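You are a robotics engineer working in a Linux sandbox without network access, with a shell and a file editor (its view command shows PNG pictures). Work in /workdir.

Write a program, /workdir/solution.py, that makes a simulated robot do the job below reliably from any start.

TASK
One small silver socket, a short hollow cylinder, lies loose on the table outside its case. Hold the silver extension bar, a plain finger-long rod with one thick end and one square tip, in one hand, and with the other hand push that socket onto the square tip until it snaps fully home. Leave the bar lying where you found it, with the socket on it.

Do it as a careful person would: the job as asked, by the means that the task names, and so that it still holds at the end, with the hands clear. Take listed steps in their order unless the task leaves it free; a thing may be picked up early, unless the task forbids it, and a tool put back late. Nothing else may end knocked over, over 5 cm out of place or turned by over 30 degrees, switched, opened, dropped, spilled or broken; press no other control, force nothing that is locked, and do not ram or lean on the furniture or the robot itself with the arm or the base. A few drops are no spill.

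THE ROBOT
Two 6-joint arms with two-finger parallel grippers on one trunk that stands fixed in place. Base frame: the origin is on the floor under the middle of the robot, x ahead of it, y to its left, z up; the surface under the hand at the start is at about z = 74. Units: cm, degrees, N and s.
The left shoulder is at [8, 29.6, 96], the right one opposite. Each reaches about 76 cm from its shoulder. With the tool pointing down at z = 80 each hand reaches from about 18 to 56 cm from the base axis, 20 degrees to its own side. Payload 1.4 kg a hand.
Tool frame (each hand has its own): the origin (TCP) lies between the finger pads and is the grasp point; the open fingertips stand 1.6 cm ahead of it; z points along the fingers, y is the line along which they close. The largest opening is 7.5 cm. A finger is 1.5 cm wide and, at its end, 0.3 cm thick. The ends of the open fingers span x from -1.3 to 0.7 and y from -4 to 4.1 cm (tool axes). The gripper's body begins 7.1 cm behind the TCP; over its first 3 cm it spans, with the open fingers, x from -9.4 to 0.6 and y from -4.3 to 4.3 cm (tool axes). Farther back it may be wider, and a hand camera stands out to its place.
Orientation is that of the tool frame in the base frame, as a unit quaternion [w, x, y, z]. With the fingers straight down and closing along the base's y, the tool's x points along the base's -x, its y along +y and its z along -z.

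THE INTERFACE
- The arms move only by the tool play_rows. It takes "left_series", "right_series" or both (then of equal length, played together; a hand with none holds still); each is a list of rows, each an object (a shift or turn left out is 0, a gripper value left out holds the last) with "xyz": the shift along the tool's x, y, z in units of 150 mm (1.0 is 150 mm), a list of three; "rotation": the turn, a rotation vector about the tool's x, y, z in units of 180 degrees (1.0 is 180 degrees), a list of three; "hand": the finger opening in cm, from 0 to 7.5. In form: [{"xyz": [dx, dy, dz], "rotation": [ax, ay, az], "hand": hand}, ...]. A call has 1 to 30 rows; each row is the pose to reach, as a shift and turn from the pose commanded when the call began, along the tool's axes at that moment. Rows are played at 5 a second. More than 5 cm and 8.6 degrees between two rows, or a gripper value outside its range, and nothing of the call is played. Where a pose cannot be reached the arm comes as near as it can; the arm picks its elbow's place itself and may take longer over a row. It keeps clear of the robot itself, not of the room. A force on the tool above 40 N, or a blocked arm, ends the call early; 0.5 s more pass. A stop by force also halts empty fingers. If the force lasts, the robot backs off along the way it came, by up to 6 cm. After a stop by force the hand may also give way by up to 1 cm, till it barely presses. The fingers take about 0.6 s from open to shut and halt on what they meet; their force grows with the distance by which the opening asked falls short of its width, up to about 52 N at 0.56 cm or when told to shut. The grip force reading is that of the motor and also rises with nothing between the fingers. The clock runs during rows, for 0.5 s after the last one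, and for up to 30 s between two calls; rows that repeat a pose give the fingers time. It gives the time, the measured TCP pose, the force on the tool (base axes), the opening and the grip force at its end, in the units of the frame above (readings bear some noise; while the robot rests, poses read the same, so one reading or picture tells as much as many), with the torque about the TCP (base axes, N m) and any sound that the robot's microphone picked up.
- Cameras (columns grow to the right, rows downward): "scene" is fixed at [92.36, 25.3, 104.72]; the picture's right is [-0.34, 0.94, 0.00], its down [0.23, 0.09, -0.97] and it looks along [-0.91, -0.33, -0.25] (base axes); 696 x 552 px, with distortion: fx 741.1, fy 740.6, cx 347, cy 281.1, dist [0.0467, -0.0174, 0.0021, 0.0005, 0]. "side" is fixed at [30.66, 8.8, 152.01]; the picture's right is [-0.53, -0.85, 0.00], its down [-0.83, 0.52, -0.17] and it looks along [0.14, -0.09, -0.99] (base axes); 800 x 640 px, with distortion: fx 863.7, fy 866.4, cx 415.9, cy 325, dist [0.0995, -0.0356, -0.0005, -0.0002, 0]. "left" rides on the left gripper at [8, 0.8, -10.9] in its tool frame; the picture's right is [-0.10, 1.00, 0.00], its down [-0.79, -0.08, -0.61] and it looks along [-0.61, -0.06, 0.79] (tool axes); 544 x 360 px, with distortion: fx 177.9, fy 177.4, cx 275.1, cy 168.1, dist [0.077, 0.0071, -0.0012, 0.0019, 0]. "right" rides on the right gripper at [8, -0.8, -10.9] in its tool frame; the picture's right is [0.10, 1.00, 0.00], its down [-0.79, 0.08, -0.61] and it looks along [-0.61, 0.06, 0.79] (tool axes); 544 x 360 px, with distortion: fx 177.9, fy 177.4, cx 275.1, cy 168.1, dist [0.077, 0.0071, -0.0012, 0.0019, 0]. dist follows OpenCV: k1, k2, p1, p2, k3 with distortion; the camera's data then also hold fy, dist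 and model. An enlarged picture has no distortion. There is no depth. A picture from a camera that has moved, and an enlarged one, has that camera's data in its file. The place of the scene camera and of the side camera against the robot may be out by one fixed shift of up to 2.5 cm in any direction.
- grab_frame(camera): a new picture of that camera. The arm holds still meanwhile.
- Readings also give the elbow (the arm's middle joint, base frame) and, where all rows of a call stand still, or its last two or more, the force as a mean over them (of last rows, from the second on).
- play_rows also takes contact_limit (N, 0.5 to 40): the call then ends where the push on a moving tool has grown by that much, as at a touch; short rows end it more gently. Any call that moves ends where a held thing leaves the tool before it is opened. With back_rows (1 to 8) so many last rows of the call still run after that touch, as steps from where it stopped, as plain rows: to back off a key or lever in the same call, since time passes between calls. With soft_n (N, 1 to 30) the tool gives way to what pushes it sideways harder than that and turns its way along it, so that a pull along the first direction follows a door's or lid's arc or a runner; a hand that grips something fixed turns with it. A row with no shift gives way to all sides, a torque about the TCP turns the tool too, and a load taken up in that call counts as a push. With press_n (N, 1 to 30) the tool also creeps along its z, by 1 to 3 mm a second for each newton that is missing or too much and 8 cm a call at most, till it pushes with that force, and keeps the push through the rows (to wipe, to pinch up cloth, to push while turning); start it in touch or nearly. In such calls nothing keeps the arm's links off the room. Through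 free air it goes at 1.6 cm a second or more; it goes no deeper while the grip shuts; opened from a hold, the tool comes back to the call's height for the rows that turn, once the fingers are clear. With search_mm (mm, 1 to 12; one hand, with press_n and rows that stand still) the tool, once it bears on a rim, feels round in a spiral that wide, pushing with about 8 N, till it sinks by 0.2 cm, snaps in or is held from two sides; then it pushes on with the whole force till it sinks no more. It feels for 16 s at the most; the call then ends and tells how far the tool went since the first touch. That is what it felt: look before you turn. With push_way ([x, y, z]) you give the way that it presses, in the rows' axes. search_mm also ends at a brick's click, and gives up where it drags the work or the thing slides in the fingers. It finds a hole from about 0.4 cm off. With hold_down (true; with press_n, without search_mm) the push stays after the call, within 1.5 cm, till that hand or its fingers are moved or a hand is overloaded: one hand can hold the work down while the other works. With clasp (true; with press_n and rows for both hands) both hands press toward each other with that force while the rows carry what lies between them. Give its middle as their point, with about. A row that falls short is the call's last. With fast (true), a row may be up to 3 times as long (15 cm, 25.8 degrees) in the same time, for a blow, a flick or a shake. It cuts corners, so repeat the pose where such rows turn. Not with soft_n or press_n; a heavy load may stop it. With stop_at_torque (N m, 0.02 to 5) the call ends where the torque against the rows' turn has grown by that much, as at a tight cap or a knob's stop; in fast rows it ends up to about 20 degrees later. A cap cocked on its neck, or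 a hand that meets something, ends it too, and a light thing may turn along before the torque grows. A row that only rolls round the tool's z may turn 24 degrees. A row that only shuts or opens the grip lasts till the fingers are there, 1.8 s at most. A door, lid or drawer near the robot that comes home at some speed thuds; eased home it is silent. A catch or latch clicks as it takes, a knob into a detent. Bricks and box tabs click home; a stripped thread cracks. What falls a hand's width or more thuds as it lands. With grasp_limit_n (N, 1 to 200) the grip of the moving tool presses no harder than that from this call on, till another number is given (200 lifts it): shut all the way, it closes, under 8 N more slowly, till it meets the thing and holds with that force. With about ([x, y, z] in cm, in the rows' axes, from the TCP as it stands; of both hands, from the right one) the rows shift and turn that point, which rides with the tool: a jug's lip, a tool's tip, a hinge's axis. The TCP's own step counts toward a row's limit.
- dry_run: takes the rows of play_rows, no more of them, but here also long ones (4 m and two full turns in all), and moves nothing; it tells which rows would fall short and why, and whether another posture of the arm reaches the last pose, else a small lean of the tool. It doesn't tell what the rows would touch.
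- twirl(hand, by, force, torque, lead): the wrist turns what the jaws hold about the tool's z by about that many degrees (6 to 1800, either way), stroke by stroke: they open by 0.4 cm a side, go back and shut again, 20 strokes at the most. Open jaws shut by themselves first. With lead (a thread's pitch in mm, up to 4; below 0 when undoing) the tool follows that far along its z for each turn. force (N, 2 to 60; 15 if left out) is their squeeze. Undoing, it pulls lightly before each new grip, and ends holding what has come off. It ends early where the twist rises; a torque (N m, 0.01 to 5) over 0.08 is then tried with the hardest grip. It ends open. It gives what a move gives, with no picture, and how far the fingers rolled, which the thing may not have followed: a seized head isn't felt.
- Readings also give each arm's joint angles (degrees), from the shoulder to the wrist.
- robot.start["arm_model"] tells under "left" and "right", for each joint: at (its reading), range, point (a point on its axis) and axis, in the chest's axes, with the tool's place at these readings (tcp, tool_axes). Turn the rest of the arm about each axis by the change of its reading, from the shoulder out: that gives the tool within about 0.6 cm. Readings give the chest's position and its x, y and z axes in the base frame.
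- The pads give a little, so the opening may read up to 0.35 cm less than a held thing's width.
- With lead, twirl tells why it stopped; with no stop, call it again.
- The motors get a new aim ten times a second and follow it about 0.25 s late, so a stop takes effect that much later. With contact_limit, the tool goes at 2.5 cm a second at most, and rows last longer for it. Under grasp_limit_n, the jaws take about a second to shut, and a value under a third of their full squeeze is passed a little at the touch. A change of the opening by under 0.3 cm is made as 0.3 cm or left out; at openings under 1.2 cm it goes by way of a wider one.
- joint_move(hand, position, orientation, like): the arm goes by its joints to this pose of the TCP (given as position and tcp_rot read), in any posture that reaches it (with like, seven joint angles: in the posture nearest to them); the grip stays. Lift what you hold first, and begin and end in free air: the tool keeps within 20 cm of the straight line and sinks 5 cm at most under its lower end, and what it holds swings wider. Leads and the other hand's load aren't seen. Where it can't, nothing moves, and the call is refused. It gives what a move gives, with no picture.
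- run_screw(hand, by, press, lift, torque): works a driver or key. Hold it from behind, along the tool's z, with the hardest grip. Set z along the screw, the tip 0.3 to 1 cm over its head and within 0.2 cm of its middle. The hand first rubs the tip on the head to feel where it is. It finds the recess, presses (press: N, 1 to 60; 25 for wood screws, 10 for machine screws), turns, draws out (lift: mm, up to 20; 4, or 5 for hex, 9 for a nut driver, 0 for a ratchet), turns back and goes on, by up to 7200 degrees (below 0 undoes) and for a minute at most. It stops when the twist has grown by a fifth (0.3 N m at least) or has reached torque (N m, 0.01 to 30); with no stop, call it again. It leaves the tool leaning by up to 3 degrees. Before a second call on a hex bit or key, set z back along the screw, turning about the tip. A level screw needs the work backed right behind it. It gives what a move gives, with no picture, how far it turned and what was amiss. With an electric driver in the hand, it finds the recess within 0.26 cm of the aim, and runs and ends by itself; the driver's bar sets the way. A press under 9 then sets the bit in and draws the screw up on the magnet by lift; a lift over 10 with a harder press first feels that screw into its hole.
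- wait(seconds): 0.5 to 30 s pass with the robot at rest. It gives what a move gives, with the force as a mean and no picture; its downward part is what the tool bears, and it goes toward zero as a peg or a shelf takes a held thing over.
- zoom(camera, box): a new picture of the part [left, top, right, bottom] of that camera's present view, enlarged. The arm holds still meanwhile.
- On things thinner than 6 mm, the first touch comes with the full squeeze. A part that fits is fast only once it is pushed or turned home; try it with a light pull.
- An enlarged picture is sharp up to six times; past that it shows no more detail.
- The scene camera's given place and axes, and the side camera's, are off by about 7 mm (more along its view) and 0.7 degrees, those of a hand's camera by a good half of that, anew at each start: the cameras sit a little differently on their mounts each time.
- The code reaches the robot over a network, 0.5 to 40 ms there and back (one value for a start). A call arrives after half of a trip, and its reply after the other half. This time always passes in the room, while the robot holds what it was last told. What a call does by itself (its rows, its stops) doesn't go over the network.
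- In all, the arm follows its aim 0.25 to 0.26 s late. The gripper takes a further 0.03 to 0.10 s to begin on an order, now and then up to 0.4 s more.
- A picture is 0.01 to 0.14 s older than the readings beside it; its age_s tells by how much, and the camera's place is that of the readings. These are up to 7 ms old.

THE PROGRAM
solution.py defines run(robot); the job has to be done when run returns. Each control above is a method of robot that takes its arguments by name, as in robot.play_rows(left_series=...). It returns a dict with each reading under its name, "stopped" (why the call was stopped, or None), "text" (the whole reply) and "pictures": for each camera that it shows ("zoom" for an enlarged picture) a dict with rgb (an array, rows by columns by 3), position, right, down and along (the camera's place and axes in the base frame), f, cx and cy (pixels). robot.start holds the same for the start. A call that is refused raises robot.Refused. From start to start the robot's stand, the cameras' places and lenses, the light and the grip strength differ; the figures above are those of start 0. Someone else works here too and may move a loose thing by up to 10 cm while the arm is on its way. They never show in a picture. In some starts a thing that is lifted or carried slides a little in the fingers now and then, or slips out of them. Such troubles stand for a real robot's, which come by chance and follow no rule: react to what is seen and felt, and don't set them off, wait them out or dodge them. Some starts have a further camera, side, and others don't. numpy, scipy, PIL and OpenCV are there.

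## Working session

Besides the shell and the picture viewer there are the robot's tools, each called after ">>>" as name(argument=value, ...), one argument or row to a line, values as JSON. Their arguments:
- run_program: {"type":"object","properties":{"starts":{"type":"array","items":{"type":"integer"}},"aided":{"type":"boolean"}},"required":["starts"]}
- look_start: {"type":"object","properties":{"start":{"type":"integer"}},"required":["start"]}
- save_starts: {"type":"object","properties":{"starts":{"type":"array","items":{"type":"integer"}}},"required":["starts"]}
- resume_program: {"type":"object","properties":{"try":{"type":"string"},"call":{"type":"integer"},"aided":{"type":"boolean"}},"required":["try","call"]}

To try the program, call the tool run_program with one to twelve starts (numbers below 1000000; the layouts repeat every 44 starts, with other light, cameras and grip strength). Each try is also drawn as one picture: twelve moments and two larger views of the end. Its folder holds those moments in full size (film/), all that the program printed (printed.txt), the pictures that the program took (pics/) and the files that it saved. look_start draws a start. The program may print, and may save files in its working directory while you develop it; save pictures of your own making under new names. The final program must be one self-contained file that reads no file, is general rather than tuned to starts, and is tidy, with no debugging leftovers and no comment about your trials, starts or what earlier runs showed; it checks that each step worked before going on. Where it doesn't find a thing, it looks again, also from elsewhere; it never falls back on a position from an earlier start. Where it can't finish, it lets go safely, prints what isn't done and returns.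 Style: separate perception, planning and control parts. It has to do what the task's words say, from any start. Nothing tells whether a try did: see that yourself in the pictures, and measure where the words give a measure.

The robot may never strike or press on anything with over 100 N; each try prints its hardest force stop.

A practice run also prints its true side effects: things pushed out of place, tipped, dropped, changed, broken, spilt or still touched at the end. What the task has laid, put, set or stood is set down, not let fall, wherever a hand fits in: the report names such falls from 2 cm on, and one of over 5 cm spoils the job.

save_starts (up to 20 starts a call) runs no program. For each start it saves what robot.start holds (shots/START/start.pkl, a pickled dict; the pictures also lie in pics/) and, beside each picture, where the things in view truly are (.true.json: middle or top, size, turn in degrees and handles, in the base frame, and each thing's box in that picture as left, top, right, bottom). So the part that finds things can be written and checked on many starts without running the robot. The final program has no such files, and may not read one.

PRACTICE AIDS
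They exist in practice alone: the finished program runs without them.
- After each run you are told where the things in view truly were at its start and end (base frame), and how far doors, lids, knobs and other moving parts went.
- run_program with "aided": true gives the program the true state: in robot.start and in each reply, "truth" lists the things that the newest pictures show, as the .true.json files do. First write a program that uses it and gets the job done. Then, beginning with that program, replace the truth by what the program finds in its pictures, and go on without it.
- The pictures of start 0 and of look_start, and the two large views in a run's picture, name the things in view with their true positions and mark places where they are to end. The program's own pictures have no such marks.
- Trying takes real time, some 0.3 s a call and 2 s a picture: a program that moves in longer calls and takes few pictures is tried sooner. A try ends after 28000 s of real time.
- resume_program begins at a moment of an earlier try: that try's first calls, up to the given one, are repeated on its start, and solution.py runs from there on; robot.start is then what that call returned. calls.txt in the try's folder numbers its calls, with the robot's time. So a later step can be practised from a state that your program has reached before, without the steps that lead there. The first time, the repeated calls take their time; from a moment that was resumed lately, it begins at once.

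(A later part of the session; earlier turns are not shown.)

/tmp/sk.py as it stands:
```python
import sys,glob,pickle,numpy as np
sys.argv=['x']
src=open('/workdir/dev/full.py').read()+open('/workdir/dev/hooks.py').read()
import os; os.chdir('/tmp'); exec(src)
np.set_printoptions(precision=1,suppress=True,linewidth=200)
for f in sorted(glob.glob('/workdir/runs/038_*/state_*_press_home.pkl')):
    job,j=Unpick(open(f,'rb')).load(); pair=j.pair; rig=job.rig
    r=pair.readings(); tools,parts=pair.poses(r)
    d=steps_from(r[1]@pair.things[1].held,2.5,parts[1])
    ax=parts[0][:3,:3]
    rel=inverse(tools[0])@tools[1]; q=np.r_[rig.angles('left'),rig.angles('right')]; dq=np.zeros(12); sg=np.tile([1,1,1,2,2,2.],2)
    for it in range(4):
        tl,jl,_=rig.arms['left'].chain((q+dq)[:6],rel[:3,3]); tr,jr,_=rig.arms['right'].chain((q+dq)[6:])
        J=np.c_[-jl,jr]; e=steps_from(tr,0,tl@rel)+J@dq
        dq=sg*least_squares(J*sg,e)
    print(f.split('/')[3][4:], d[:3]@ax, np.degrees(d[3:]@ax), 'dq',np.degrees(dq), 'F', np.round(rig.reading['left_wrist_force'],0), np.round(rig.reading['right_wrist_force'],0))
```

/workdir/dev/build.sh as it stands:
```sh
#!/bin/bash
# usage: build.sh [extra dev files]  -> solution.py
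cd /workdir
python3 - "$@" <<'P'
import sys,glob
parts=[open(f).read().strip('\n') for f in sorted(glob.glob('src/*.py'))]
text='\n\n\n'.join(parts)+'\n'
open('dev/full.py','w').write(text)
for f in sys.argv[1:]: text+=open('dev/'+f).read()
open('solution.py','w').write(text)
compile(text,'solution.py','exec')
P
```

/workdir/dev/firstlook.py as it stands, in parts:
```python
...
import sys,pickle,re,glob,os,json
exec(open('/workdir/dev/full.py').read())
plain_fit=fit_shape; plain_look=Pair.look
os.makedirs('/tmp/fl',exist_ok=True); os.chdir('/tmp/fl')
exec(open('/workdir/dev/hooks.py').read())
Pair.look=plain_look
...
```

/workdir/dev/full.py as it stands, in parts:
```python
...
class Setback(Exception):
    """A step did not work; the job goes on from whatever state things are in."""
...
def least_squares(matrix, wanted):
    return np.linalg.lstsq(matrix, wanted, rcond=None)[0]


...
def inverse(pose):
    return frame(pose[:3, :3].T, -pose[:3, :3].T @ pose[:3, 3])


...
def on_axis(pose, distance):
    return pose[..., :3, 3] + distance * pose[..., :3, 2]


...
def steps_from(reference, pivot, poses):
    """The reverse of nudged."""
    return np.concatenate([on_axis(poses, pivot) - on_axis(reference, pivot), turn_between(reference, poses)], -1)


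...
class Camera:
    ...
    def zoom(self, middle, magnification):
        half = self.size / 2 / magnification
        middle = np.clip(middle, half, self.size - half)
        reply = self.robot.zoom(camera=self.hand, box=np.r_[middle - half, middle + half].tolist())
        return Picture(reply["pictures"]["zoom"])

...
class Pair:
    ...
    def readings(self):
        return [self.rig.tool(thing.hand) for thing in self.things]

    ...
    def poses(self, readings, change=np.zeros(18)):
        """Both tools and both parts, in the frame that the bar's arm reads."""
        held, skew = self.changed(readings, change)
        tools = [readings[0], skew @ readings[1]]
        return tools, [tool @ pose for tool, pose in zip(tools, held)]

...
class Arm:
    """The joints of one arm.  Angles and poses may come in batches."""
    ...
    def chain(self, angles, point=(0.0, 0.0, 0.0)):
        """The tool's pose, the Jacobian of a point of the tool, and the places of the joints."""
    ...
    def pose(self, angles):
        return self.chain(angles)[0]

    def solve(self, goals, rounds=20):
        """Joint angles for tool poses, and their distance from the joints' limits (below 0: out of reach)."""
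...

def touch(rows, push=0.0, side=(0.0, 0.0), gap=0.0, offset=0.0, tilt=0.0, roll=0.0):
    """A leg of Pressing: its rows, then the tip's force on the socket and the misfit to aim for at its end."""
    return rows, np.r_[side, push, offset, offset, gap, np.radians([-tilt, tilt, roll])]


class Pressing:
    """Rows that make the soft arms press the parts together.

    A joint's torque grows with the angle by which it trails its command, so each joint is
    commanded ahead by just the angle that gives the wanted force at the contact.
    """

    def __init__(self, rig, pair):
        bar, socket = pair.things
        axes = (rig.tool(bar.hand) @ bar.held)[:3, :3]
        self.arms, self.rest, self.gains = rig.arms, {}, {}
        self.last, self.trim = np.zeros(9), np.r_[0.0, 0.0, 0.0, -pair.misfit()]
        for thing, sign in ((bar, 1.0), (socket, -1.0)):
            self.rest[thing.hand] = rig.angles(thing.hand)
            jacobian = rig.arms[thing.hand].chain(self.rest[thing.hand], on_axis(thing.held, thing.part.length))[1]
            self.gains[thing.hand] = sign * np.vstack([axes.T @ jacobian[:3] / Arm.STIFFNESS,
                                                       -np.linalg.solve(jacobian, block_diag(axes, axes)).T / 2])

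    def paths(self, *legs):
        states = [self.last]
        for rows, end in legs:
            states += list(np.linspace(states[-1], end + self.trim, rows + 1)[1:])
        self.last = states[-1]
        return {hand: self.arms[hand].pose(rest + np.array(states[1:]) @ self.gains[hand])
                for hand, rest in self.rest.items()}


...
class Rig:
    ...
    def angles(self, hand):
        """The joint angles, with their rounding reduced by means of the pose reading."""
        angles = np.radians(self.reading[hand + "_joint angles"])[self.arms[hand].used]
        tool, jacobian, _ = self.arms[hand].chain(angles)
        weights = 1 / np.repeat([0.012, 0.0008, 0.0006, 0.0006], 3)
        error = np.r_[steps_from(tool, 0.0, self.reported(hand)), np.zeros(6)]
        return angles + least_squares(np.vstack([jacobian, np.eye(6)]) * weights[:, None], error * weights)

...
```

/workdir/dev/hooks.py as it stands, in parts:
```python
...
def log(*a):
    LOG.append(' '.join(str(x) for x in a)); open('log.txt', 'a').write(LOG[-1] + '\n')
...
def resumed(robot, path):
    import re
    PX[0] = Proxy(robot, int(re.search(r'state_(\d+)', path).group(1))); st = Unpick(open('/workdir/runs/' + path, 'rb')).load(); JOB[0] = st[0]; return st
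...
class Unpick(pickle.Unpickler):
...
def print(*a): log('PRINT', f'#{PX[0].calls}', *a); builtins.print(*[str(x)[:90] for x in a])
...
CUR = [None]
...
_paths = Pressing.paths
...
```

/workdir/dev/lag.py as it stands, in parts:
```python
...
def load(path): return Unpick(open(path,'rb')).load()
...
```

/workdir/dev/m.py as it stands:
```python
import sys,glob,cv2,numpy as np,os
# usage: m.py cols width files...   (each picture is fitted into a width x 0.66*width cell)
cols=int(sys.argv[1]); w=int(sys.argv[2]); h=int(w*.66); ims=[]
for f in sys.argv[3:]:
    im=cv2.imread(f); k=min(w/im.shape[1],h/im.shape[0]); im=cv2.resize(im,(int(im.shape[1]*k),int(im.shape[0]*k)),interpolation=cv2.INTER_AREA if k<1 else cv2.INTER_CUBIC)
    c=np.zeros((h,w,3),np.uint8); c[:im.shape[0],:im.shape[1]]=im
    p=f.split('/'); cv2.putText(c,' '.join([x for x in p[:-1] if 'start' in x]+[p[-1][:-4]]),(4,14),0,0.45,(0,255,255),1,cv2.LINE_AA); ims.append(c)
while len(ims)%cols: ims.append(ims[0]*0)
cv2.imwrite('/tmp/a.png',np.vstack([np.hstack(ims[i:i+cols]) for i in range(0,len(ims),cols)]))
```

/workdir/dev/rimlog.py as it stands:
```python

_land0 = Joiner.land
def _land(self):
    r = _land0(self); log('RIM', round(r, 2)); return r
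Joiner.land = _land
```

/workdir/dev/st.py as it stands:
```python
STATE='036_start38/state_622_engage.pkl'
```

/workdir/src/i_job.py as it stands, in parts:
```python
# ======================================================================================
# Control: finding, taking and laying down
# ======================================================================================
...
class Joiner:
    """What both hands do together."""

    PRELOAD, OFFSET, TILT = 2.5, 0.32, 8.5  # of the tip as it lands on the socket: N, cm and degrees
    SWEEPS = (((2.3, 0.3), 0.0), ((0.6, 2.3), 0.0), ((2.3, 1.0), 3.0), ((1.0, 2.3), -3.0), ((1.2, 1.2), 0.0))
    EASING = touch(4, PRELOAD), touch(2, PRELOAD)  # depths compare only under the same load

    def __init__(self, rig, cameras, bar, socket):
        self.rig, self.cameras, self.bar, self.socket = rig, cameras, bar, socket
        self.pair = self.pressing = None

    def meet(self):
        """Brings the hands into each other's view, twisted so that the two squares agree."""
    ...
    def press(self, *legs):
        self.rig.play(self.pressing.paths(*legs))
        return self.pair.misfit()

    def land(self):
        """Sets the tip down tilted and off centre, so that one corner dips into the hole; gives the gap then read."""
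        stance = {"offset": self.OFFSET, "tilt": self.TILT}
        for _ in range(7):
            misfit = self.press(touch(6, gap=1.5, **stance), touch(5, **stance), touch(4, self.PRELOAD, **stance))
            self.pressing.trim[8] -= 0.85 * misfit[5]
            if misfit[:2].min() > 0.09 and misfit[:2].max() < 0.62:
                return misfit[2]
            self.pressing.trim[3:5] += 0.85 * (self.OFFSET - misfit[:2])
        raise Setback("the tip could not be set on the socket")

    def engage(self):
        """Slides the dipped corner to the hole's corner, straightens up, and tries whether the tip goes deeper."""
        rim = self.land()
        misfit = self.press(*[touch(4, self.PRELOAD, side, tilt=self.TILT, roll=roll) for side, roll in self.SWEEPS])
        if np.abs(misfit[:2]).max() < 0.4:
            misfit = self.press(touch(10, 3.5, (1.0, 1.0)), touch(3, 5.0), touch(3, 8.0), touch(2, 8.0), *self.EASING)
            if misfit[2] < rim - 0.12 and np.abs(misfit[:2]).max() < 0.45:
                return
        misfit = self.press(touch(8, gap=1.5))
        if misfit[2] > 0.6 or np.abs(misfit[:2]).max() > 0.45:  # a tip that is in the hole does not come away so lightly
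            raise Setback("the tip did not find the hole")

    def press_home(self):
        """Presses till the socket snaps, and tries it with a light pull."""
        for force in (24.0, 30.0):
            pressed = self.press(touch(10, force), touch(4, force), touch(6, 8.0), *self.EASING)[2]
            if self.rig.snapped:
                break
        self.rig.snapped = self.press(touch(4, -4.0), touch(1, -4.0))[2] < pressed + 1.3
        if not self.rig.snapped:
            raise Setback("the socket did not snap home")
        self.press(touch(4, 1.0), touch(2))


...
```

```bash
cd /workdir && sed -i 's/^    print(/    builtins.print(/' /tmp/sk.py && python3 /tmp/sk.py; for d in runs/038_*; do echo $d $(grep "look #" $d/log.txt | tail -1); done; python3 dev/m.py 2 800 runs/038_start105/o107.jpg runs/038_start105/o108.jpg runs/038_start105/o109.jpg runs/038_start105/o110.jpg; ls runs/038_start105/o1*.jpg | tr '\n' ' '; grep -E "fit #1(0[7-9]|10)" runs/038_start105/log.txt
```

```text
start105 [-2.4 -1.6  2.6] [-4.8 -1.6 -5.5] dq [-0.2 -0.5  0.2  0.7  1.  -0.1 -1.3  1.3  0.8  2.7  2.8  1.4] F [-2.  1. -0.] [-0. -2.  0.]
start110 [-1.5 -1.4  2. ] [  0.8  -1.1 -11.9] dq [ 1.4 -0.8  0.3 -1.5  2.6 -4.5 -2.1  1.2  0.1  3.3  0.9  3.9] F [ 3.  0. -1.] [ 0. -1.  0.]
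start13 [-2.1 -0.8  2.6] [-3.9 -3.3 -5. ] dq [-1.  -0.2  0.1 -0.1  0.6 -0.2 -1.6  0.7  0.8  2.   2.   2. ] F [ 1.  2. -1.] [-0. -1.  2.]
start17 [-2.3 -1.8  2.5] [-3.4 -1.2 -4.2] dq [-0.4 -0.5  0.2  1.1  0.2 -0.8 -1.4  1.2  1.   2.2  1.8  0.5] F [-1.  2. -1.] [ 0. -2.  0.]
start2 [-0.8 -0.3  1.5] [ 2.   0.6 -5.8] dq [ 0.  -0.2  0.5 -0.6  1.  -4.1 -1.6  0.3  0.5  1.5 -0.8  0.5] F [ 0.  2. -2.] [ 1. -1.  0.]
start21 [-0.1 -0.8  1.2] [ 2.4 -0.4  6.1] dq [-0.7  0.7  0.5  2.6  0.4 -1.1  0.8  0.2  0.8  0.7  2.2 -3.8] F [-0.  2.  1.] [ 1. -0.  1.]
start35 [-0.8 -1.4  1.9] [-0.1 -0.1 -8.5] dq [ 1.3 -0.7  0.4 -0.8  1.8 -3.5 -1.8  1.1  0.   2.5  0.9  2.9] F [ 0.  3. -0.] [-0. -2. -1.]
start38 [-2.  -1.8  1.9] [-3.9  1.6 -3.7] dq [ 0.1 -0.5  0.2  1.8  1.1 -0.7 -0.6  1.3  1.1  2.5  1.7 -1.2] F [ 3.  1. -1.] [ 0. -3.  0.]
start40 [-0.3  0.3 -0.2] [1.8 2.9 0.4] dq [-0.3  0.2  0.   0.5  0.4 -1.2  0.2 -0.1  0.4 -0.  -1.5 -2.3] F [-0.  1.  0.] [ 1. -1.  0.]
start41 [-1.  -0.4  1.2] [ 0.3  3.7 -3. ] dq [ 0.1 -0.1  0.2  0.7  1.6 -2.4 -0.5  0.5  0.7  1.4 -0.7 -1.6] F [-4.  1.  1.] [ 1. -1.  0.]
start42 [-1.3 -0.6  1.1] [-0.7 -4.9 -4. ] dq [-0.6 -0.5 -0.1 -1.1 -0.6 -0.2 -1.3  0.3  0.2  0.8  0.5  3.2] F [-0.  1. -2.] [ 1. -0. -1.]
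start43 [0.6 0.7 1.2] [ 5.6 -4.4 -2.8] dq [-1.4 -0.4  0.7 -1.5  0.3  1.8 -2.9 -0.1 -0.1 -0.5 -2.5  2. ] F [ 3.  1. -2.] [ 2. -1. -2.]
runs/038_start105 look #110 [-0.16 -0.1 1.43] [ 0. -0.2 -0.4] -> [-0.04 0.05 1.19] [ 1.7 3.4 -0.9]
runs/038_start110 look #111 [ 0.04 -0.03 1.52] [ 1.3 0.1 -0.2] -> [-0.16 -0.03 1.75] [2.1 2.7 0.1]
runs/038_start13 look #104 [-0.05 0. 1.42] [-1.6 -0.2 0.4] -> [-0.11 -0.19 1.35] [-2.5 0.3 0.3]
runs/038_start17 look #99 [0.11 0.08 1.42] [ 0.7 -0. 0.1] -> [0.07 0.01 1.44] [0.7 0.4 0.1]
runs/038_start2 look #100 [-0.14 -0.01 1.59] [-0.3 -0.4 0.5] -> [-0.2 -0.27 1.65] [-0.8 -1. 0.2]
runs/038_start21 look #111 [ 0.17 -0.08 1.56] [-0.5 -0.5 0.2] -> [ 0.2 -0.15 1.34] [-0.4 -0.5 0.3]
runs/038_start35 look #107 [0. 0.05 1.5 ] [-1.6 -0.8 1.2] -> [ 0.05 -0.07 1.36] [-2.5 -0.9 1.2]
runs/038_start38 look #156 [ 0.01 -0.08 1.54] [ 0. 0.2 -0.3] -> [ 0.21 -0.02 1.82] [ 0. 0. -0.4]
runs/038_start40 look #104 [-0.1 0.01 1.56] [-2.1 -0.3 0.7] -> [-0.12 -0.03 1.57] [-2.2 -0.5 1.1]
runs/038_start41 look #89 [-0.14 -0.02 1.51] [-0.5 0.1 -0.1] -> [-0.14 -0.09 1.59] [-0.3 0.6 -0.2]
runs/038_start42 look #104 [0.07 0.02 1.63] [-0.4 -0.7 0.6] -> [0.06 0.02 1.55] [-0.6 -0.2 0.4]
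runs/038_start43 look #139 [-0.04 -0.13 1.61] [-0.1 -0.4 -0.2] -> [-0.27 -0.34 1.63] [-0.6 -0.4 -0.2]
runs/038_start105/o103.jpg runs/038_start105/o104.jpg runs/038_start105/o105.jpg runs/038_start105/o106.jpg runs/038_start105/o109.jpg runs/038_start105/o110.jpg runs/038_start105/o123.jpg runs/038_start105/o138.jpg runs/038_start105/o139.jpg   fit #109 bar 0.65 roll 0 d [ 0.   -0.    0.02] [-0.1  0.2  0.1]
  fit #109 bar 0.64 roll 0 d [ 0.   -0.    0.03] [-0.1  0.3  0.3]
  fit #110 socket 0.63 roll 0 d [-0.  0. -0.] [-0.1 -0.   0. ]
  fit #110 socket 0.62 roll 0 d [-0.  0. -0.] [-0.3 -0.   0.1]
  fit #109 socket 0.68 roll 0 d [-0.11  0.1   0.01] [ 0.1  0.2 -0.2]
  fit #110 bar 0.58 roll 0 d [-0.02 -0.16 -0.25] [ 2.1 -3.9  1.4]
  fit #110 bar 0.57 roll 0 d [ 0.04 -0.27 -0.23] [ 2.3 -3.7  1.4]
  fit #109 socket 0.64 roll 0 d [0.03 0.08 0.05] [-0.2  0.4 -0.2][ WARN:0@0.006] global loadsave.cpp:275 findDecoder imread_('runs/038_start105/o107.jpg'): can't open/read file: check file path/integrity
Traceback (most recent call last):
  File "/workdir/dev/m.py", line 5, in <module>
    im=cv2.imread(f); k=min(w/im.shape[1],h/im.shape[0]); im=cv2.resize(im,(int(im.shape[1]*k),int(im.shape[0]*k)),interpolation=cv2.INTER_AREA if k<1 else cv2.INTER_CUBIC)
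                              ^^^^^^^^
AttributeError: 'NoneType' object has no attribute 'shape'
```

```bash
cd /workdir && python3 dev/m.py 2 800 runs/038_start105/o109.jpg runs/038_start105/o110.jpg runs/038_start105/o138.jpg runs/038_start105/o139.jpg
```

```text
(no output)
```

View /tmp/a.png

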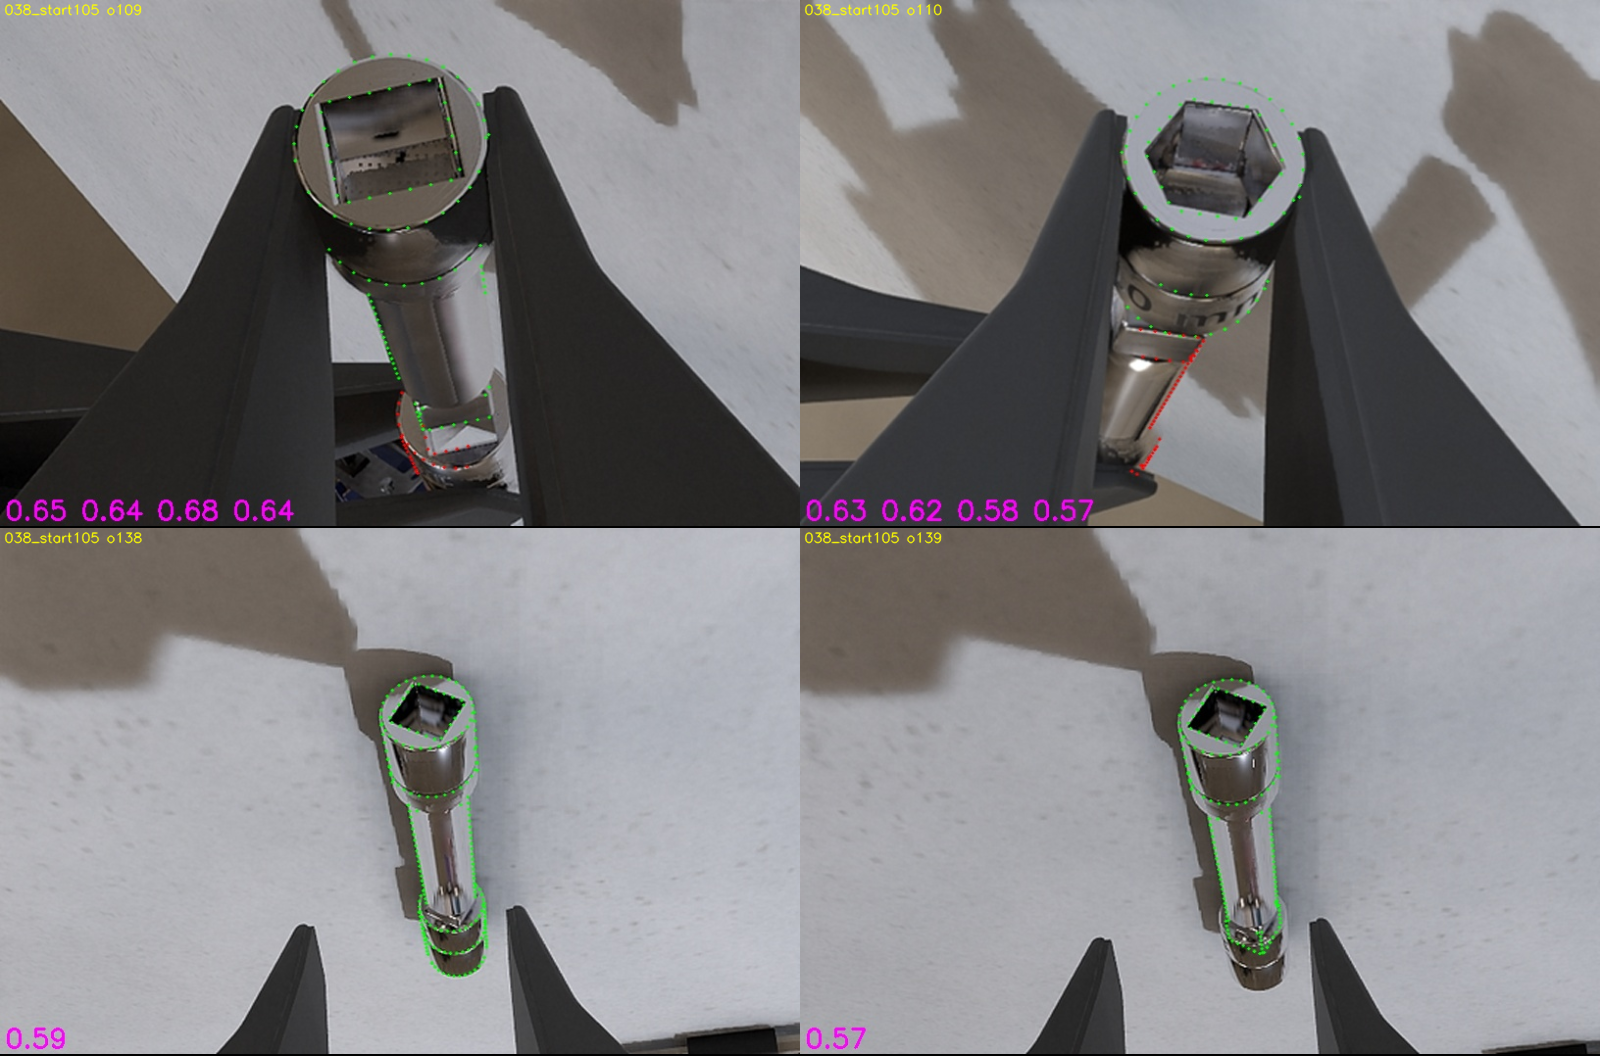

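```bash
cd /workdir && cat > dev/r2.py <<'P'

def leg(rows, push, turn=(0, 0, 0)):
    return rows, np.r_[0, 0, push, 0, 0, 0, np.radians(turn)]
def true_angles(rig, pair):
    tools, _ = pair.poses(pair.readings())
    rel = inverse(tools[0]) @ tools[1]; q = np.r_[rig.angles('left'), rig.angles('right')]; dq = np.zeros(12); sg = np.tile([1, 1, 1, 2, 2, 2.], 2)
    for it in range(4):
        tl, jl, _ = rig.arms['left'].chain((q + dq)[:6], rel[:3, 3]); tr, jr, _ = rig.arms['right'].chain((q + dq)[6:])
        J = np.c_[-jl, jr]; dq = sg * least_squares(J * sg, steps_from(tr, 0, tl @ rel) + J @ dq)
    return {'left': dq[:6], 'right': dq[6:]}
def regain(pr, rig, pair):
    dq = true_angles(rig, pair); bar, socket = pair.things
    axes = (rig.arms['left'].pose(pr.rest['left'] + dq['left']) @ bar.held)[:3, :3]
    for thing, sign in ((bar, 1.0), (socket, -1.0)):
        jacobian = rig.arms[thing.hand].chain(pr.rest[thing.hand] + dq[thing.hand], on_axis(thing.held, thing.part.length))[1]
        pr.gains[thing.hand][:3] = sign * axes.T @ jacobian[:3] / Arm.STIFFNESS
def peek(job):
    job.cameras['left'].zoom([272, 150], 4.0)
def ladder(job, joiner, forces, wiggle):
    for force in forces:
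        a = wiggle
        mid = [leg(2, force, t) for t in ((a, 0, a * .7), (0, a, -a * .7), (-a, 0, a * .7), (0, -a, -a * .7), (a, 0, 0), (0, 0, 0))] if a else [leg(4, force)]
        joiner.press(leg(8, force), *mid, leg(6, 6.0), leg(2, 2.5), leg(2, 2.5))
        log('FORCE', force, 'wiggle', a, 'snapped', job.rig.snapped); peek(job)
        if job.rig.snapped: return
def run(robot):
    job, joiner = resumed(robot, STATE)
    CUR[0] = (joiner.pressing, joiner.pair); joiner.pressing.fresh = False
    peek(job)
    try:
        if REGAIN: regain(joiner.pressing, job.rig, joiner.pair)
        ladder(job, joiner, FORCES, WIGGLE)
    except Setback as e: print('Setback', e)
P
echo "STATE='038_start105/state_115_press_home.pkl'; REGAIN=False; FORCES=(10,14,18,22,26); WIGGLE=4.0" > dev/st.py; dev/build.sh hooks.py st.py r2.py
```

```text
(no output)
```

>>> resume_program(
  try="038_start105",
  call=115,
  aided=true,
)

```text
start 105: the program ran to its end; ended at 159 s after 5 calls; force stops 0; side effects: extension bar was pushed out of place; extension bar is still touched; socket is still touched; picture: runs/039_start105/film.png
truly, at the start (base frame, cm): extension bar middle [53.0, 6.3, 74.7], turned 0.0 degrees; 10 mm socket middle [49.7, 0.0, 74.8], turned -90.0 degrees; 2.2 mm hex key middle [61.7, -11.9, 75.7], turned -74.0 degrees; 2.5 mm hex key middle [61.7, -11.5, 75.7], turned -74.0 degrees; 3 mm hex key middle [61.7, -10.9, 75.7], turned -74.0 degrees; 4 mm hex key middle [60.8, -14.0, 74.2], turned 8.0 degrees; wall switch middle [53.7, -32.1, 75.6], turned -98.0 degrees; hex key holder middle [63.0, -10.3, 74.9], turned -74.0 degrees; 4.5 mm hex key middle [62.7, -11.6, 75.2], turned -74.0 degrees; 3.5 mm hex key middle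 [62.8, -12.8, 75.2], turned -74.0 degrees; 5 mm hex key middle [62.8, -10.9, 75.2], turned -74.0 degrees; 6 mm hex key middle [62.8, -10.0, 75.2], turned -74.0 degrees; red test probe middle [54.1, -33.7, 77.3], turned 155.0 degrees; red test lead middle [57.0, -33.6, 76.5]; black test lead middle [56.4, -33.3, 74.7]; spare lead with a bare end middle [60.6, -31.9, 76.7]
truly, at the end (base frame, cm): extension bar middle [37.0, 12.8, 79.0], turned 37.0 degrees; 10 mm socket middle [39.3, 9.7, 78.9], turned 35.0 degrees; 3 mm hex key middle [61.7, -10.9, 75.7], turned -74.0 degrees; 2.5 mm hex key middle [61.7, -11.5, 75.7], turned -74.0 degrees; 6 mm hex key middle [62.8, -10.0, 75.2], turned -74.0 degrees; 2.2 mm hex key middle [61.7, -11.9, 75.7], turned -74.0 degrees; 5 mm hex key middle [62.8, -10.9, 75.2], turned -74.0 degrees; hex key holder middle [63.0, -10.3, 74.9], turned -74.0 degrees; 4.5 mm hex key middle [62.7, -11.6, 75.2], turned -74.0 degrees; 3.5 mm hex key middle [62.8, -12.8, 75.2], turned -74.0 degrees; multimeter dial middle [63.6, 36.0, 77.9], turned to -60.0 degrees (shut -60.0, open 60.0); multimeter middle [65.0, 36.0, 75.7], turned -90.0 degrees; socket case lid middle [74.1, -9.9, 76.2], turned to -0.0 degrees (shut 0.0, open 165.0); socket case middle [75.3, -10.1, 74.6], turned 2.0 degrees; socket case catch middle [73.4, -14.3, 74.9], turned to -0.0 degrees (shut 0.0, open 25.0); wall switch toggle middle [52.3, -31.4, 75.6], turned to -26.0 degrees (shut -26.0, open 26.0)
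truly, parts that move: socket case lid turns from 0 (shut) to 165 (open) degrees: -0 at the start, -0 to -0 on the way, -0 at the end; multimeter dial turns from -60 (shut) to 60 (open) degrees: -60 at the start, -60 to -60 on the way, -60 at the end; socket case catch turns from 0 (shut) to 25 (open) degrees: -0 at the start, -0 to -0 on the way, -0 at the end; wall switch toggle turns from -26 (shut) to 26 (open) degrees: -26 at the start, -26 to -26 on the way, -26 at the end
```

```bash
cd /workdir && cat runs/039_start105/log.txt | cut -c1-200; echo "STATE='038_start105/state_115_press_home.pkl'; REGAIN=True; FORCES=(10,14,18,22,26); WIGGLE=0" > dev/st.py; dev/build.sh hooks.py st.py r2.py
```

```text
  truth #116 t=0 [('ext', [36.7, 12.9, 78.8], 38.0, 92), ('10 ', [39.3, 9.3, 78.7], 35.0, 92)]
  press #117 F [0.  0.  2.5] trim [ 1.11  0.15 -1.19] -> [ 0.07  0.12 -0.73] [ 2.  -0.5  1.5]
FORCE 10 wiggle 4.0 snapped False
  truth #118 t=152.5 [('ext', [36.8, 12.9, 78.8], 38.0, 92), ('10 ', [39.3, 9.4, 78.7], 35.0, 93)]
#119 t=159.1 None ['heard: snap']
  press #119 F [0.  0.  2.5] trim [ 1.11  0.15 -1.19] -> [ 0.03  0.17 -1.13] [ 2.8 -0.3  1.9]
FORCE 14 wiggle 4.0 snapped True
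  truth #120 t=159.1 [('ext', [37.0, 12.8, 79.0], 37.0, 91), ('10 ', [39.3, 9.7, 78.9], 35.0, 92)]
```

>>> resume_program(
  try="038_start105",
  call=115,
  aided=true,
)

```text
start 105: the program ran to its end; ended at 171 s after 11 calls; force stops 0; side effects: extension bar was pushed out of place; extension bar is still touched; socket is still touched; picture: runs/040_start105/film.png
truly, at the start (base frame, cm): extension bar middle [53.0, 6.3, 74.7], turned 0.0 degrees; 10 mm socket middle [49.7, 0.0, 74.8], turned -90.0 degrees; 2.2 mm hex key middle [61.7, -11.9, 75.7], turned -74.0 degrees; 2.5 mm hex key middle [61.7, -11.5, 75.7], turned -74.0 degrees; 3 mm hex key middle [61.7, -10.9, 75.7], turned -74.0 degrees; 4 mm hex key middle [60.8, -14.0, 74.2], turned 8.0 degrees; wall switch middle [53.7, -32.1, 75.6], turned -98.0 degrees; hex key holder middle [63.0, -10.3, 74.9], turned -74.0 degrees; 4.5 mm hex key middle [62.7, -11.6, 75.2], turned -74.0 degrees; 3.5 mm hex key middle [62.8, -12.8, 75.2], turned -74.0 degrees; 5 mm hex key middle [62.8, -10.9, 75.2], turned -74.0 degrees; 6 mm hex key middle [62.8, -10.0, 75.2], turned -74.0 degrees; red test probe middle [54.1, -33.7, 77.3], turned 155.0 degrees; red test lead middle [57.0, -33.6, 76.5]; black test lead middle [56.4, -33.3, 74.7]; spare lead with a bare end middle [60.6, -31.9, 76.7]
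truly, at the end (base frame, cm): extension bar middle [36.8, 12.9, 78.8], turned 38.0 degrees; 10 mm socket middle [39.3, 9.4, 78.7], turned 35.0 degrees; 3 mm hex key middle [61.7, -10.9, 75.7], turned -74.0 degrees; 2.5 mm hex key middle [61.7, -11.5, 75.7], turned -74.0 degrees; 6 mm hex key middle [62.8, -10.0, 75.2], turned -74.0 degrees; 2.2 mm hex key middle [61.7, -11.9, 75.7], turned -74.0 degrees; 5 mm hex key middle [62.8, -10.9, 75.2], turned -74.0 degrees; 2 mm hex key middle [61.7, -12.2, 75.7], turned -74.0 degrees; hex key holder middle [63.0, -10.3, 74.9], turned -74.0 degrees; 2.1 mm hex key middle [59.8, -14.6, 74.4], turned -170.0 degrees; 1.5 mm hex key middle [61.8, -12.6, 75.7], turned -74.0 degrees; 4.5 mm hex key middle [62.7, -11.6, 75.2], turned -74.0 degrees; 1.3 mm hex key middle [61.8, -12.9, 75.7], turned -74.0 degrees; 3.5 mm hex key middle [62.8, -12.8, 75.2], turned -74.0 degrees; 4 mm hex key middle [60.8, -14.0, 74.2], turned 8.0 degrees; multimeter dial middle [63.6, 36.0, 77.9], turned to -60.0 degrees (shut -60.0, open 60.0)
truly, parts that move: multimeter dial turns from -60 (shut) to 60 (open) degrees: -60 at the start, -60 to -60 on the way, -60 at the end
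```

```bash
cd /workdir && cat runs/040_start105/log.txt | cut -c1-200
```

```text
  truth #116 t=0 [('ext', [36.7, 12.9, 78.8], 38.0, 92), ('10 ', [39.3, 9.3, 78.7], 35.0, 92)]
  press #117 F [0.  0.  2.5] trim [ 1.11  0.15 -1.19] -> [ 0.06  0.1  -0.64] [ 1.2 -0.   1.2]
FORCE 10 wiggle 0 snapped False
  truth #118 t=150.9 [('ext', [36.7, 13.0, 78.8], 38.0, 92), ('10 ', [39.3, 9.4, 78.7], 35.0, 93)]
  press #119 F [0.  0.  2.5] trim [ 1.11  0.15 -1.19] -> [ 0.09  0.13 -0.67] [ 1.3 -0.1  1.5]
FORCE 14 wiggle 0 snapped False
  truth #120 t=155.9 [('ext', [36.8, 13.0, 78.8], 38.0, 92), ('10 ', [39.3, 9.4, 78.7], 35.0, 93)]
  press #121 F [0.  0.  2.5] trim [ 1.11  0.15 -1.19] -> [ 0.1   0.12 -0.69] [ 1.4 -0.1  1.5]
FORCE 18 wiggle 0 snapped False
  truth #122 t=160.9 [('ext', [36.8, 12.9, 78.8], 38.0, 92), ('10 ', [39.3, 9.4, 78.7], 35.0, 92)]
  press #123 F [0.  0.  2.5] trim [ 1.11  0.15 -1.19] -> [ 0.07  0.12 -0.72] [ 1.6 -0.3  1.4]
FORCE 22 wiggle 0 snapped False
  truth #124 t=165.8 [('ext', [36.8, 12.9, 78.8], 38.0, 91), ('10 ', [39.3, 9.4, 78.7], 35.0, 93)]
  press #125 F [0.  0.  2.5] trim [ 1.11  0.15 -1.19] -> [ 0.08  0.12 -0.78] [ 1.7 -0.   1.5]
FORCE 26 wiggle 0 snapped False
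  truth #126 t=170.8 [('ext', [36.8, 12.9, 78.8], 38.0, 92), ('10 ', [39.3, 9.4, 78.7], 35.0, 92)]
```

```bash
cd /workdir && python3 - <<'P'
p='src/g_plan.py'; s=open(p).read()
old=s[s.index('def touch('):s.index('class Pressing:')]
new='''def touch(rows, push=0.0, side=(0.0, 0.0), gap=0.0, offset=0.0, turn=(0.0, 0.0, 0.0)):
    """A leg of Pressing: its rows, then the tip's force on the socket and the misfit to aim for at its end."""
    return rows, np.r_[side, push, offset, offset, gap, np.radians(turn)]


def rocking(push, angle):
    """Legs that rock the parts against each other under a load, since a slight kink would jam them."""
    ways = np.array([(1, 0, 0.7), (0, 1, -0.7), (-1, 0, 0.7), (0, -1, -0.7), (1, 0, 0), (0, 0, 0)])
    return [touch(2, push, turn=angle * way) for way in ways]


'''
s=s.replace(old,new); open(p,'w').write(s)
p='src/i_job.py'; s=open(p).read()
s=s.replace('''    PRELOAD, OFFSET, TILT = 2.5, 0.32, 8.5  # of the tip as it lands on the socket: N, cm and degrees
''','''    PRELOAD, OFFSET, TILT = 2.5, 0.32, (-8.5, 8.5)  # of the tip as it lands on the socket: N, cm and degrees
''')
s=s.replace('''stance = {"offset": self.OFFSET, "tilt": self.TILT}''','''stance = {"offset": self.OFFSET, "turn": (*self.TILT, 0.0)}''')
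s=s.replace('''touch(4, self.PRELOAD, side, tilt=self.TILT, roll=roll)''','''touch(4, self.PRELOAD, side, turn=(*self.TILT, roll))''')
old=s[s.index('    def press_home('):s.index('        if not self.rig.snapped:\n            raise Setback("the socket did not snap home")')]
new='''    def press_home(self):
        """Presses till the socket is heard to snap, and tries it with a light pull."""
        for force, angle in ((19.0, 4.0), (24.0, 6.0), (27.0, 7.0)):
            pressed = self.press(touch(7, force), *rocking(force, angle), touch(5, 8.0), *self.EASING)[2]
            if self.rig.snapped:
                break
        pull = [touch(1, -4.0)] if self.rig.snapped else rocking(-4.0, 5.0)
        self.rig.snapped = self.press(touch(4, -4.0), *pull)[2] < pressed + 1.3
'''
s=s.replace(old,new); open(p,'w').write(s)
P
cat >> dev/r2.py <<'P'
def run(robot):
    job, joiner = resumed(robot, STATE)
    CUR[0] = (joiner.pressing, joiner.pair); joiner.pressing.fresh = False
    try:
        ladder(job, joiner, (24, 28), 0)
        joiner.press(touch(4, -4.0), *rocking(-4.0, 5.0)); peek(job)
        joiner.engage(); peek(job); joiner.press_home(); peek(job)
        for f in (-4.0, -6.0):
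            joiner.press(touch(4, f), *rocking(f, 5.0)); peek(job)
    except Setback as e: print('Setback', e)
P
dev/build.sh hooks.py st.py r2.py
cat > /tmp/rows.py <<'P'
import sys,glob,pickle,numpy as np
src=open('/workdir/dev/full.py').read()+open('/workdir/dev/hooks.py').read()
import os; os.chdir('/tmp'); exec(src)
for f in sorted(glob.glob('/workdir/runs/03[0-8]_*/state_*_press_home.pkl')):
  try:
    job,j=Unpick(open(f,'rb')).load(); out=[]
    for force,angle in ((19.0, 4.0), (24.0, 6.0), (27.0, 7.0)):
        P_=_paths(j.pressing,touch(7, force), *rocking(force, angle), touch(5, 8.0), *Joiner.EASING)
        m=np.zeros(2); lim=99
        for h,p in P_.items():
            st=np.linalg.norm(steps_from(p[:-1],0,p[1:]).reshape(-1,2,3),axis=2).max(0)*[1,180/np.pi]; m=np.maximum(m,st)
            lim=min(lim,job.rig.arms[h].solve(p)[1].min())
        out+=[*m.round(1),round(lim)]
    builtins.print(f.split('/')[3], len(p), np.array(out))
  except Exception as e: builtins.print(f, repr(e)[:50])
P
python3 /tmp/rows.py | tail -32
```

```text
032_start40 30 [ 1.5  3.  16.   2.1  4.4 11.   2.5  5.3  9. ]
032_start42 30 [ 1.3  2.9 27.   1.9  4.2 23.   2.3  5.  20. ]
032_start43 30 [ 1.3  3.3 32.   2.   4.8 31.   2.3  5.7 28. ]
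032_start44 30 [ 1.1  2.9 27.   1.7  4.2 24.   2.   5.1 22. ]
033_start36 30 [ 1.1  2.8 23.   1.6  4.1 20.   1.9  4.9 18. ]
033_start41 30 [ 1.5  3.  22.   2.1  4.3 17.   2.5  5.2 14. ]
033_start44 30 [ 1.5  3.  25.   2.1  4.4 21.   2.5  5.2 18. ]
033_start46 30 [ 1.2  3.  29.   1.8  4.4 28.   2.1  5.3 26. ]
033_start47 30 [ 1.4  3.  23.   2.   4.3 18.   2.4  5.2 15. ]
033_start5 30 [ 1.3  2.7 17.   1.9  4.  13.   2.2  4.7 10. ]
033_start6 30 [ 1.4  2.8 23.   2.   4.1 18.   2.4  4.9 15. ]
033_start7 30 [ 1.1  2.8 31.   1.7  4.1 28.   2.   4.8 27. ]
033_start8 30 [ 1.2  2.6 17.   1.7  3.8 13.   2.1  4.5 11. ]
035_start105 30 [ 1.5  2.9 21.   2.1  4.3 16.   2.5  5.1 14. ]
036_start110 30 [ 1.5  3.1 20.   2.1  4.3 16.   2.5  5.1 13. ]
036_start13 30 [ 1.3  3.3 28.   1.7  4.4 25.   2.1  5.3 23. ]
036_start17 30 [ 1.5  3.1 17.   2.   4.2 13.   2.3  5.  11. ]
036_start25 30 [ 1.5  3.2 23.   2.1  4.4 19.   2.5  5.2 16. ]
036_start30 30 [ 1.4  3.2 22.   2.   4.3 17.   2.3  5.1 15. ]
037_start38 30 [ 1.3  3.  21.   1.7  4.1 19.   2.   4.8 17. ]
038_start105 30 [ 1.4  3.  16.   2.   4.1 11.   2.3  4.8  9. ]
038_start110 30 [ 1.4  3.1 22.   1.9  4.2 17.   2.3  5.  15. ]
038_start13 30 [ 1.4  3.  16.   1.9  4.2 11.   2.3  4.9  9. ]
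038_start17 30 [ 1.5  3.  19.   2.   4.1 15.   2.4  4.9 12. ]
038_start2 30 [ 1.4  3.1 22.   1.9  4.2 18.   2.3  5.  15. ]
038_start21 30 [ 1.1  2.8 16.   1.5  3.9 14.   1.8  4.6 13. ]
038_start35 30 [ 1.6  3.2 23.   2.1  4.4 18.   2.5  5.2 15. ]
038_start38 30 [ 1.3  2.9 15.   1.8  4.  11.   2.1  4.7  8. ]
038_start40 30 [ 1.6  3.2 23.   2.2  4.4 18.   2.6  5.3 15. ]
038_start41 30 [ 1.7  3.3 25.   2.3  4.5 20.   2.7  5.3 17. ]
038_start42 30 [ 1.5  3.1 22.   2.   4.2 18.   2.3  5.  15. ]
038_start43 30 [ 1.4  3.4 31.   1.9  4.7 29.   2.3  5.6 27. ]
```

>>> resume_program(
  try="038_start105",
  call=115,
  aided=true,
)

```text
start 105: the program ran to its end; ended at 190 s after 18 calls; force stops 0; side effects: extension bar was pushed out of place; extension bar is still touched; socket is still touched; picture: runs/041_start105/film.png
truly, at the start (base frame, cm): extension bar middle [53.0, 6.3, 74.7], turned 0.0 degrees; 10 mm socket middle [49.7, 0.0, 74.8], turned -90.0 degrees; 2.2 mm hex key middle [61.7, -11.9, 75.7], turned -74.0 degrees; 2.5 mm hex key middle [61.7, -11.5, 75.7], turned -74.0 degrees; 3 mm hex key middle [61.7, -10.9, 75.7], turned -74.0 degrees; 4 mm hex key middle [60.8, -14.0, 74.2], turned 8.0 degrees; wall switch middle [53.7, -32.1, 75.6], turned -98.0 degrees; hex key holder middle [63.0, -10.3, 74.9], turned -74.0 degrees; 4.5 mm hex key middle [62.7, -11.6, 75.2], turned -74.0 degrees; 3.5 mm hex key middle [62.8, -12.8, 75.2], turned -74.0 degrees; 5 mm hex key middle [62.8, -10.9, 75.2], turned -74.0 degrees; 6 mm hex key middle [62.8, -10.0, 75.2], turned -74.0 degrees; red test probe middle [54.1, -33.7, 77.3], turned 155.0 degrees; red test lead middle [57.0, -33.6, 76.5]; black test lead middle [56.4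, -33.3, 74.7]; spare lead with a bare end middle [60.6, -31.9, 76.7]
truly, at the end (base frame, cm): extension bar middle [36.7, 13.0, 78.6], turned 38.0 degrees; 10 mm socket middle [39.1, 9.6, 78.5], turned 35.0 degrees; 3 mm hex key middle [61.7, -10.9, 75.7], turned -74.0 degrees; 2.5 mm hex key middle [61.7, -11.5, 75.7], turned -74.0 degrees; 6 mm hex key middle [62.8, -10.0, 75.2], turned -74.0 degrees; 2.2 mm hex key middle [61.7, -11.9, 75.7], turned -74.0 degrees; 5 mm hex key middle [62.8, -10.9, 75.2], turned -74.0 degrees; 2 mm hex key middle [61.7, -12.2, 75.7], turned -74.0 degrees; hex key holder middle [63.0, -10.3, 74.9], turned -74.0 degrees; 2.1 mm hex key middle [59.8, -14.6, 74.4], turned -170.0 degrees; 1.5 mm hex key middle [61.8, -12.6, 75.7], turned -74.0 degrees; 4.5 mm hex key middle [62.7, -11.6, 75.2], turned -74.0 degrees; 1.3 mm hex key middle [61.8, -12.9, 75.7], turned -74.0 degrees; 3.5 mm hex key middle [62.8, -12.8, 75.2], turned -74.0 degrees; 4 mm hex key middle [60.8, -14.0, 74.2], turned 8.0 degrees; multimeter dial middle [63.6, 36.0, 77.9], turned to -60.0 degrees (shut -60.0, open 60.0)
truly, parts that move: multimeter dial turns from -60 (shut) to 60 (open) degrees: -60 at the start, -60 to -60 on the way, -60 at the end
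```

```bash
cd /workdir && cat runs/041_start105/log.txt | cut -c1-200
```

```text
  press #116 F [0.  0.  2.5] trim [ 1.11  0.15 -1.19] -> [ 0.07  0.14 -0.77] [1.4 0.  1. ]
FORCE 24 wiggle 0 snapped False
  truth #117 t=150.9 [('ext', [36.8, 12.9, 78.8], 38.0, 92), ('10 ', [39.3, 9.4, 78.7], 35.0, 92)]
  press #118 F [0.  0.  2.5] trim [ 1.11  0.15 -1.19] -> [ 0.03  0.13 -0.81] [1.7 0.2 1.3]
FORCE 28 wiggle 0 snapped False
  truth #119 t=155.9 [('ext', [36.8, 12.9, 78.8], 37.0, 91), ('10 ', [39.3, 9.4, 78.7], 36.0, 92)]
  press #120 F [ 0.  0. -4.] trim [ 1.11  0.15 -1.19] -> [1.9  0.3  4.25] [-7.7  1.   3.2]
  truth #121 t=159.6 [('ext', [35.0, 14.1, 77.9], 46.0, 97), ('10 ', [41.6, 7.5, 78.2], 32.0, 89)]
engage #121 t=159.6 
  press #122 F [0.  0.  2.5] trim [ 1.11  0.15 -1.19] -> [ 0.33  0.35 -0.26] [-7.5  9.   0.3]
  press #123 F [1.2 1.2 2.5] trim [ 1.11  0.15 -1.19] -> [-0.06 -0.02 -0.44] [-7.3  8.4 -0.8]
  press #124 F [0.  0.  2.5] trim [ 1.11  0.15 -1.19] -> [ 0.04  0.17 -0.6 ] [ 1.2 -0.   0.2]
  truth #125 t=173.0 [('ext', [36.8, 13.0, 78.8], 37.0, 92), ('10 ', [39.4, 9.4, 78.7], 35.0, 92)]
press_home #125 t=173.0 
#126 t=179.6 None ['heard: snap']
  press #126 F [0.  0.  2.5] trim [ 1.11  0.15 -1.19] -> [ 0.09  0.13 -1.16] [ 2.9 -0.7  2. ]
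  press #127 F [ 0.  0. -4.] trim [ 1.11  0.15 -1.19] -> [-0.06  0.16 -0.31] [ 1.2 -0.9  1.6]
  press #128 F [0. 0. 0.] trim [ 1.11  0.15 -1.19] -> [ 0.07  0.1  -0.72] [ 1.9 -0.9  1.5]
  truth #129 t=182.8 [('ext', [36.9, 12.9, 78.9], 37.0, 91), ('10 ', [39.2, 9.7, 78.8], 35.0, 92)]
  press #130 F [ 0.  0. -4.] trim [ 1.11  0.15 -1.19] -> [-0.09  0.18 -0.18] [ 1.1 -0.6  1. ]
  truth #131 t=186.6 [('ext', [36.8, 13.0, 78.7], 37.0, 91), ('10 ', [39.1, 9.7, 78.6], 35.0, 93)]
  press #132 F [ 0.  0. -6.] trim [ 1.11  0.15 -1.19] -> [-0.11  0.22  0.15] [ 0.8 -0.4  0.6]
  truth #133 t=190.4 [('ext', [36.7, 13.0, 78.6], 38.0, 92), ('10 ', [39.1, 9.6, 78.5], 35.0, 93)]
```

```bash
cd /workdir && python3 - <<'P'
p='src/i_job.py'; s=open(p).read()
old=s[s.index('    def press_home('):s.index('# ======================================================================================\n# Control: the job')]
new='''    def push(self, force, angle):
        """One firm, rocking push; gives the gap read after it."""
        return self.press(touch(7, force), *rocking(force, angle), touch(5, 8.0), *self.EASING)[2]

    def press_home(self):
        """Pushes till the socket is heard to snap, tries it with a light pull, and seats it again."""
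        for force, angle in ((19.0, 4.0), (24.0, 6.0), (27.0, 7.0)):
            pressed = self.push(force, angle)
            if self.rig.snapped:
                break
        pull = [touch(1, -4.0)] if self.rig.snapped else rocking(-4.0, 5.0)  # rocking frees a socket that only jams
        self.rig.snapped = self.press(touch(4, -4.0), *pull)[2] < pressed + 1.8
        if not self.rig.snapped:
            raise Setback("the socket did not snap home")
        self.push(14.0, 3.0)
        self.press(touch(3))


'''
s=s.replace(old,new); open(p,'w').write(s)
P
dev/build.sh hooks.py rimlog.py
```

```text
(no output)
```

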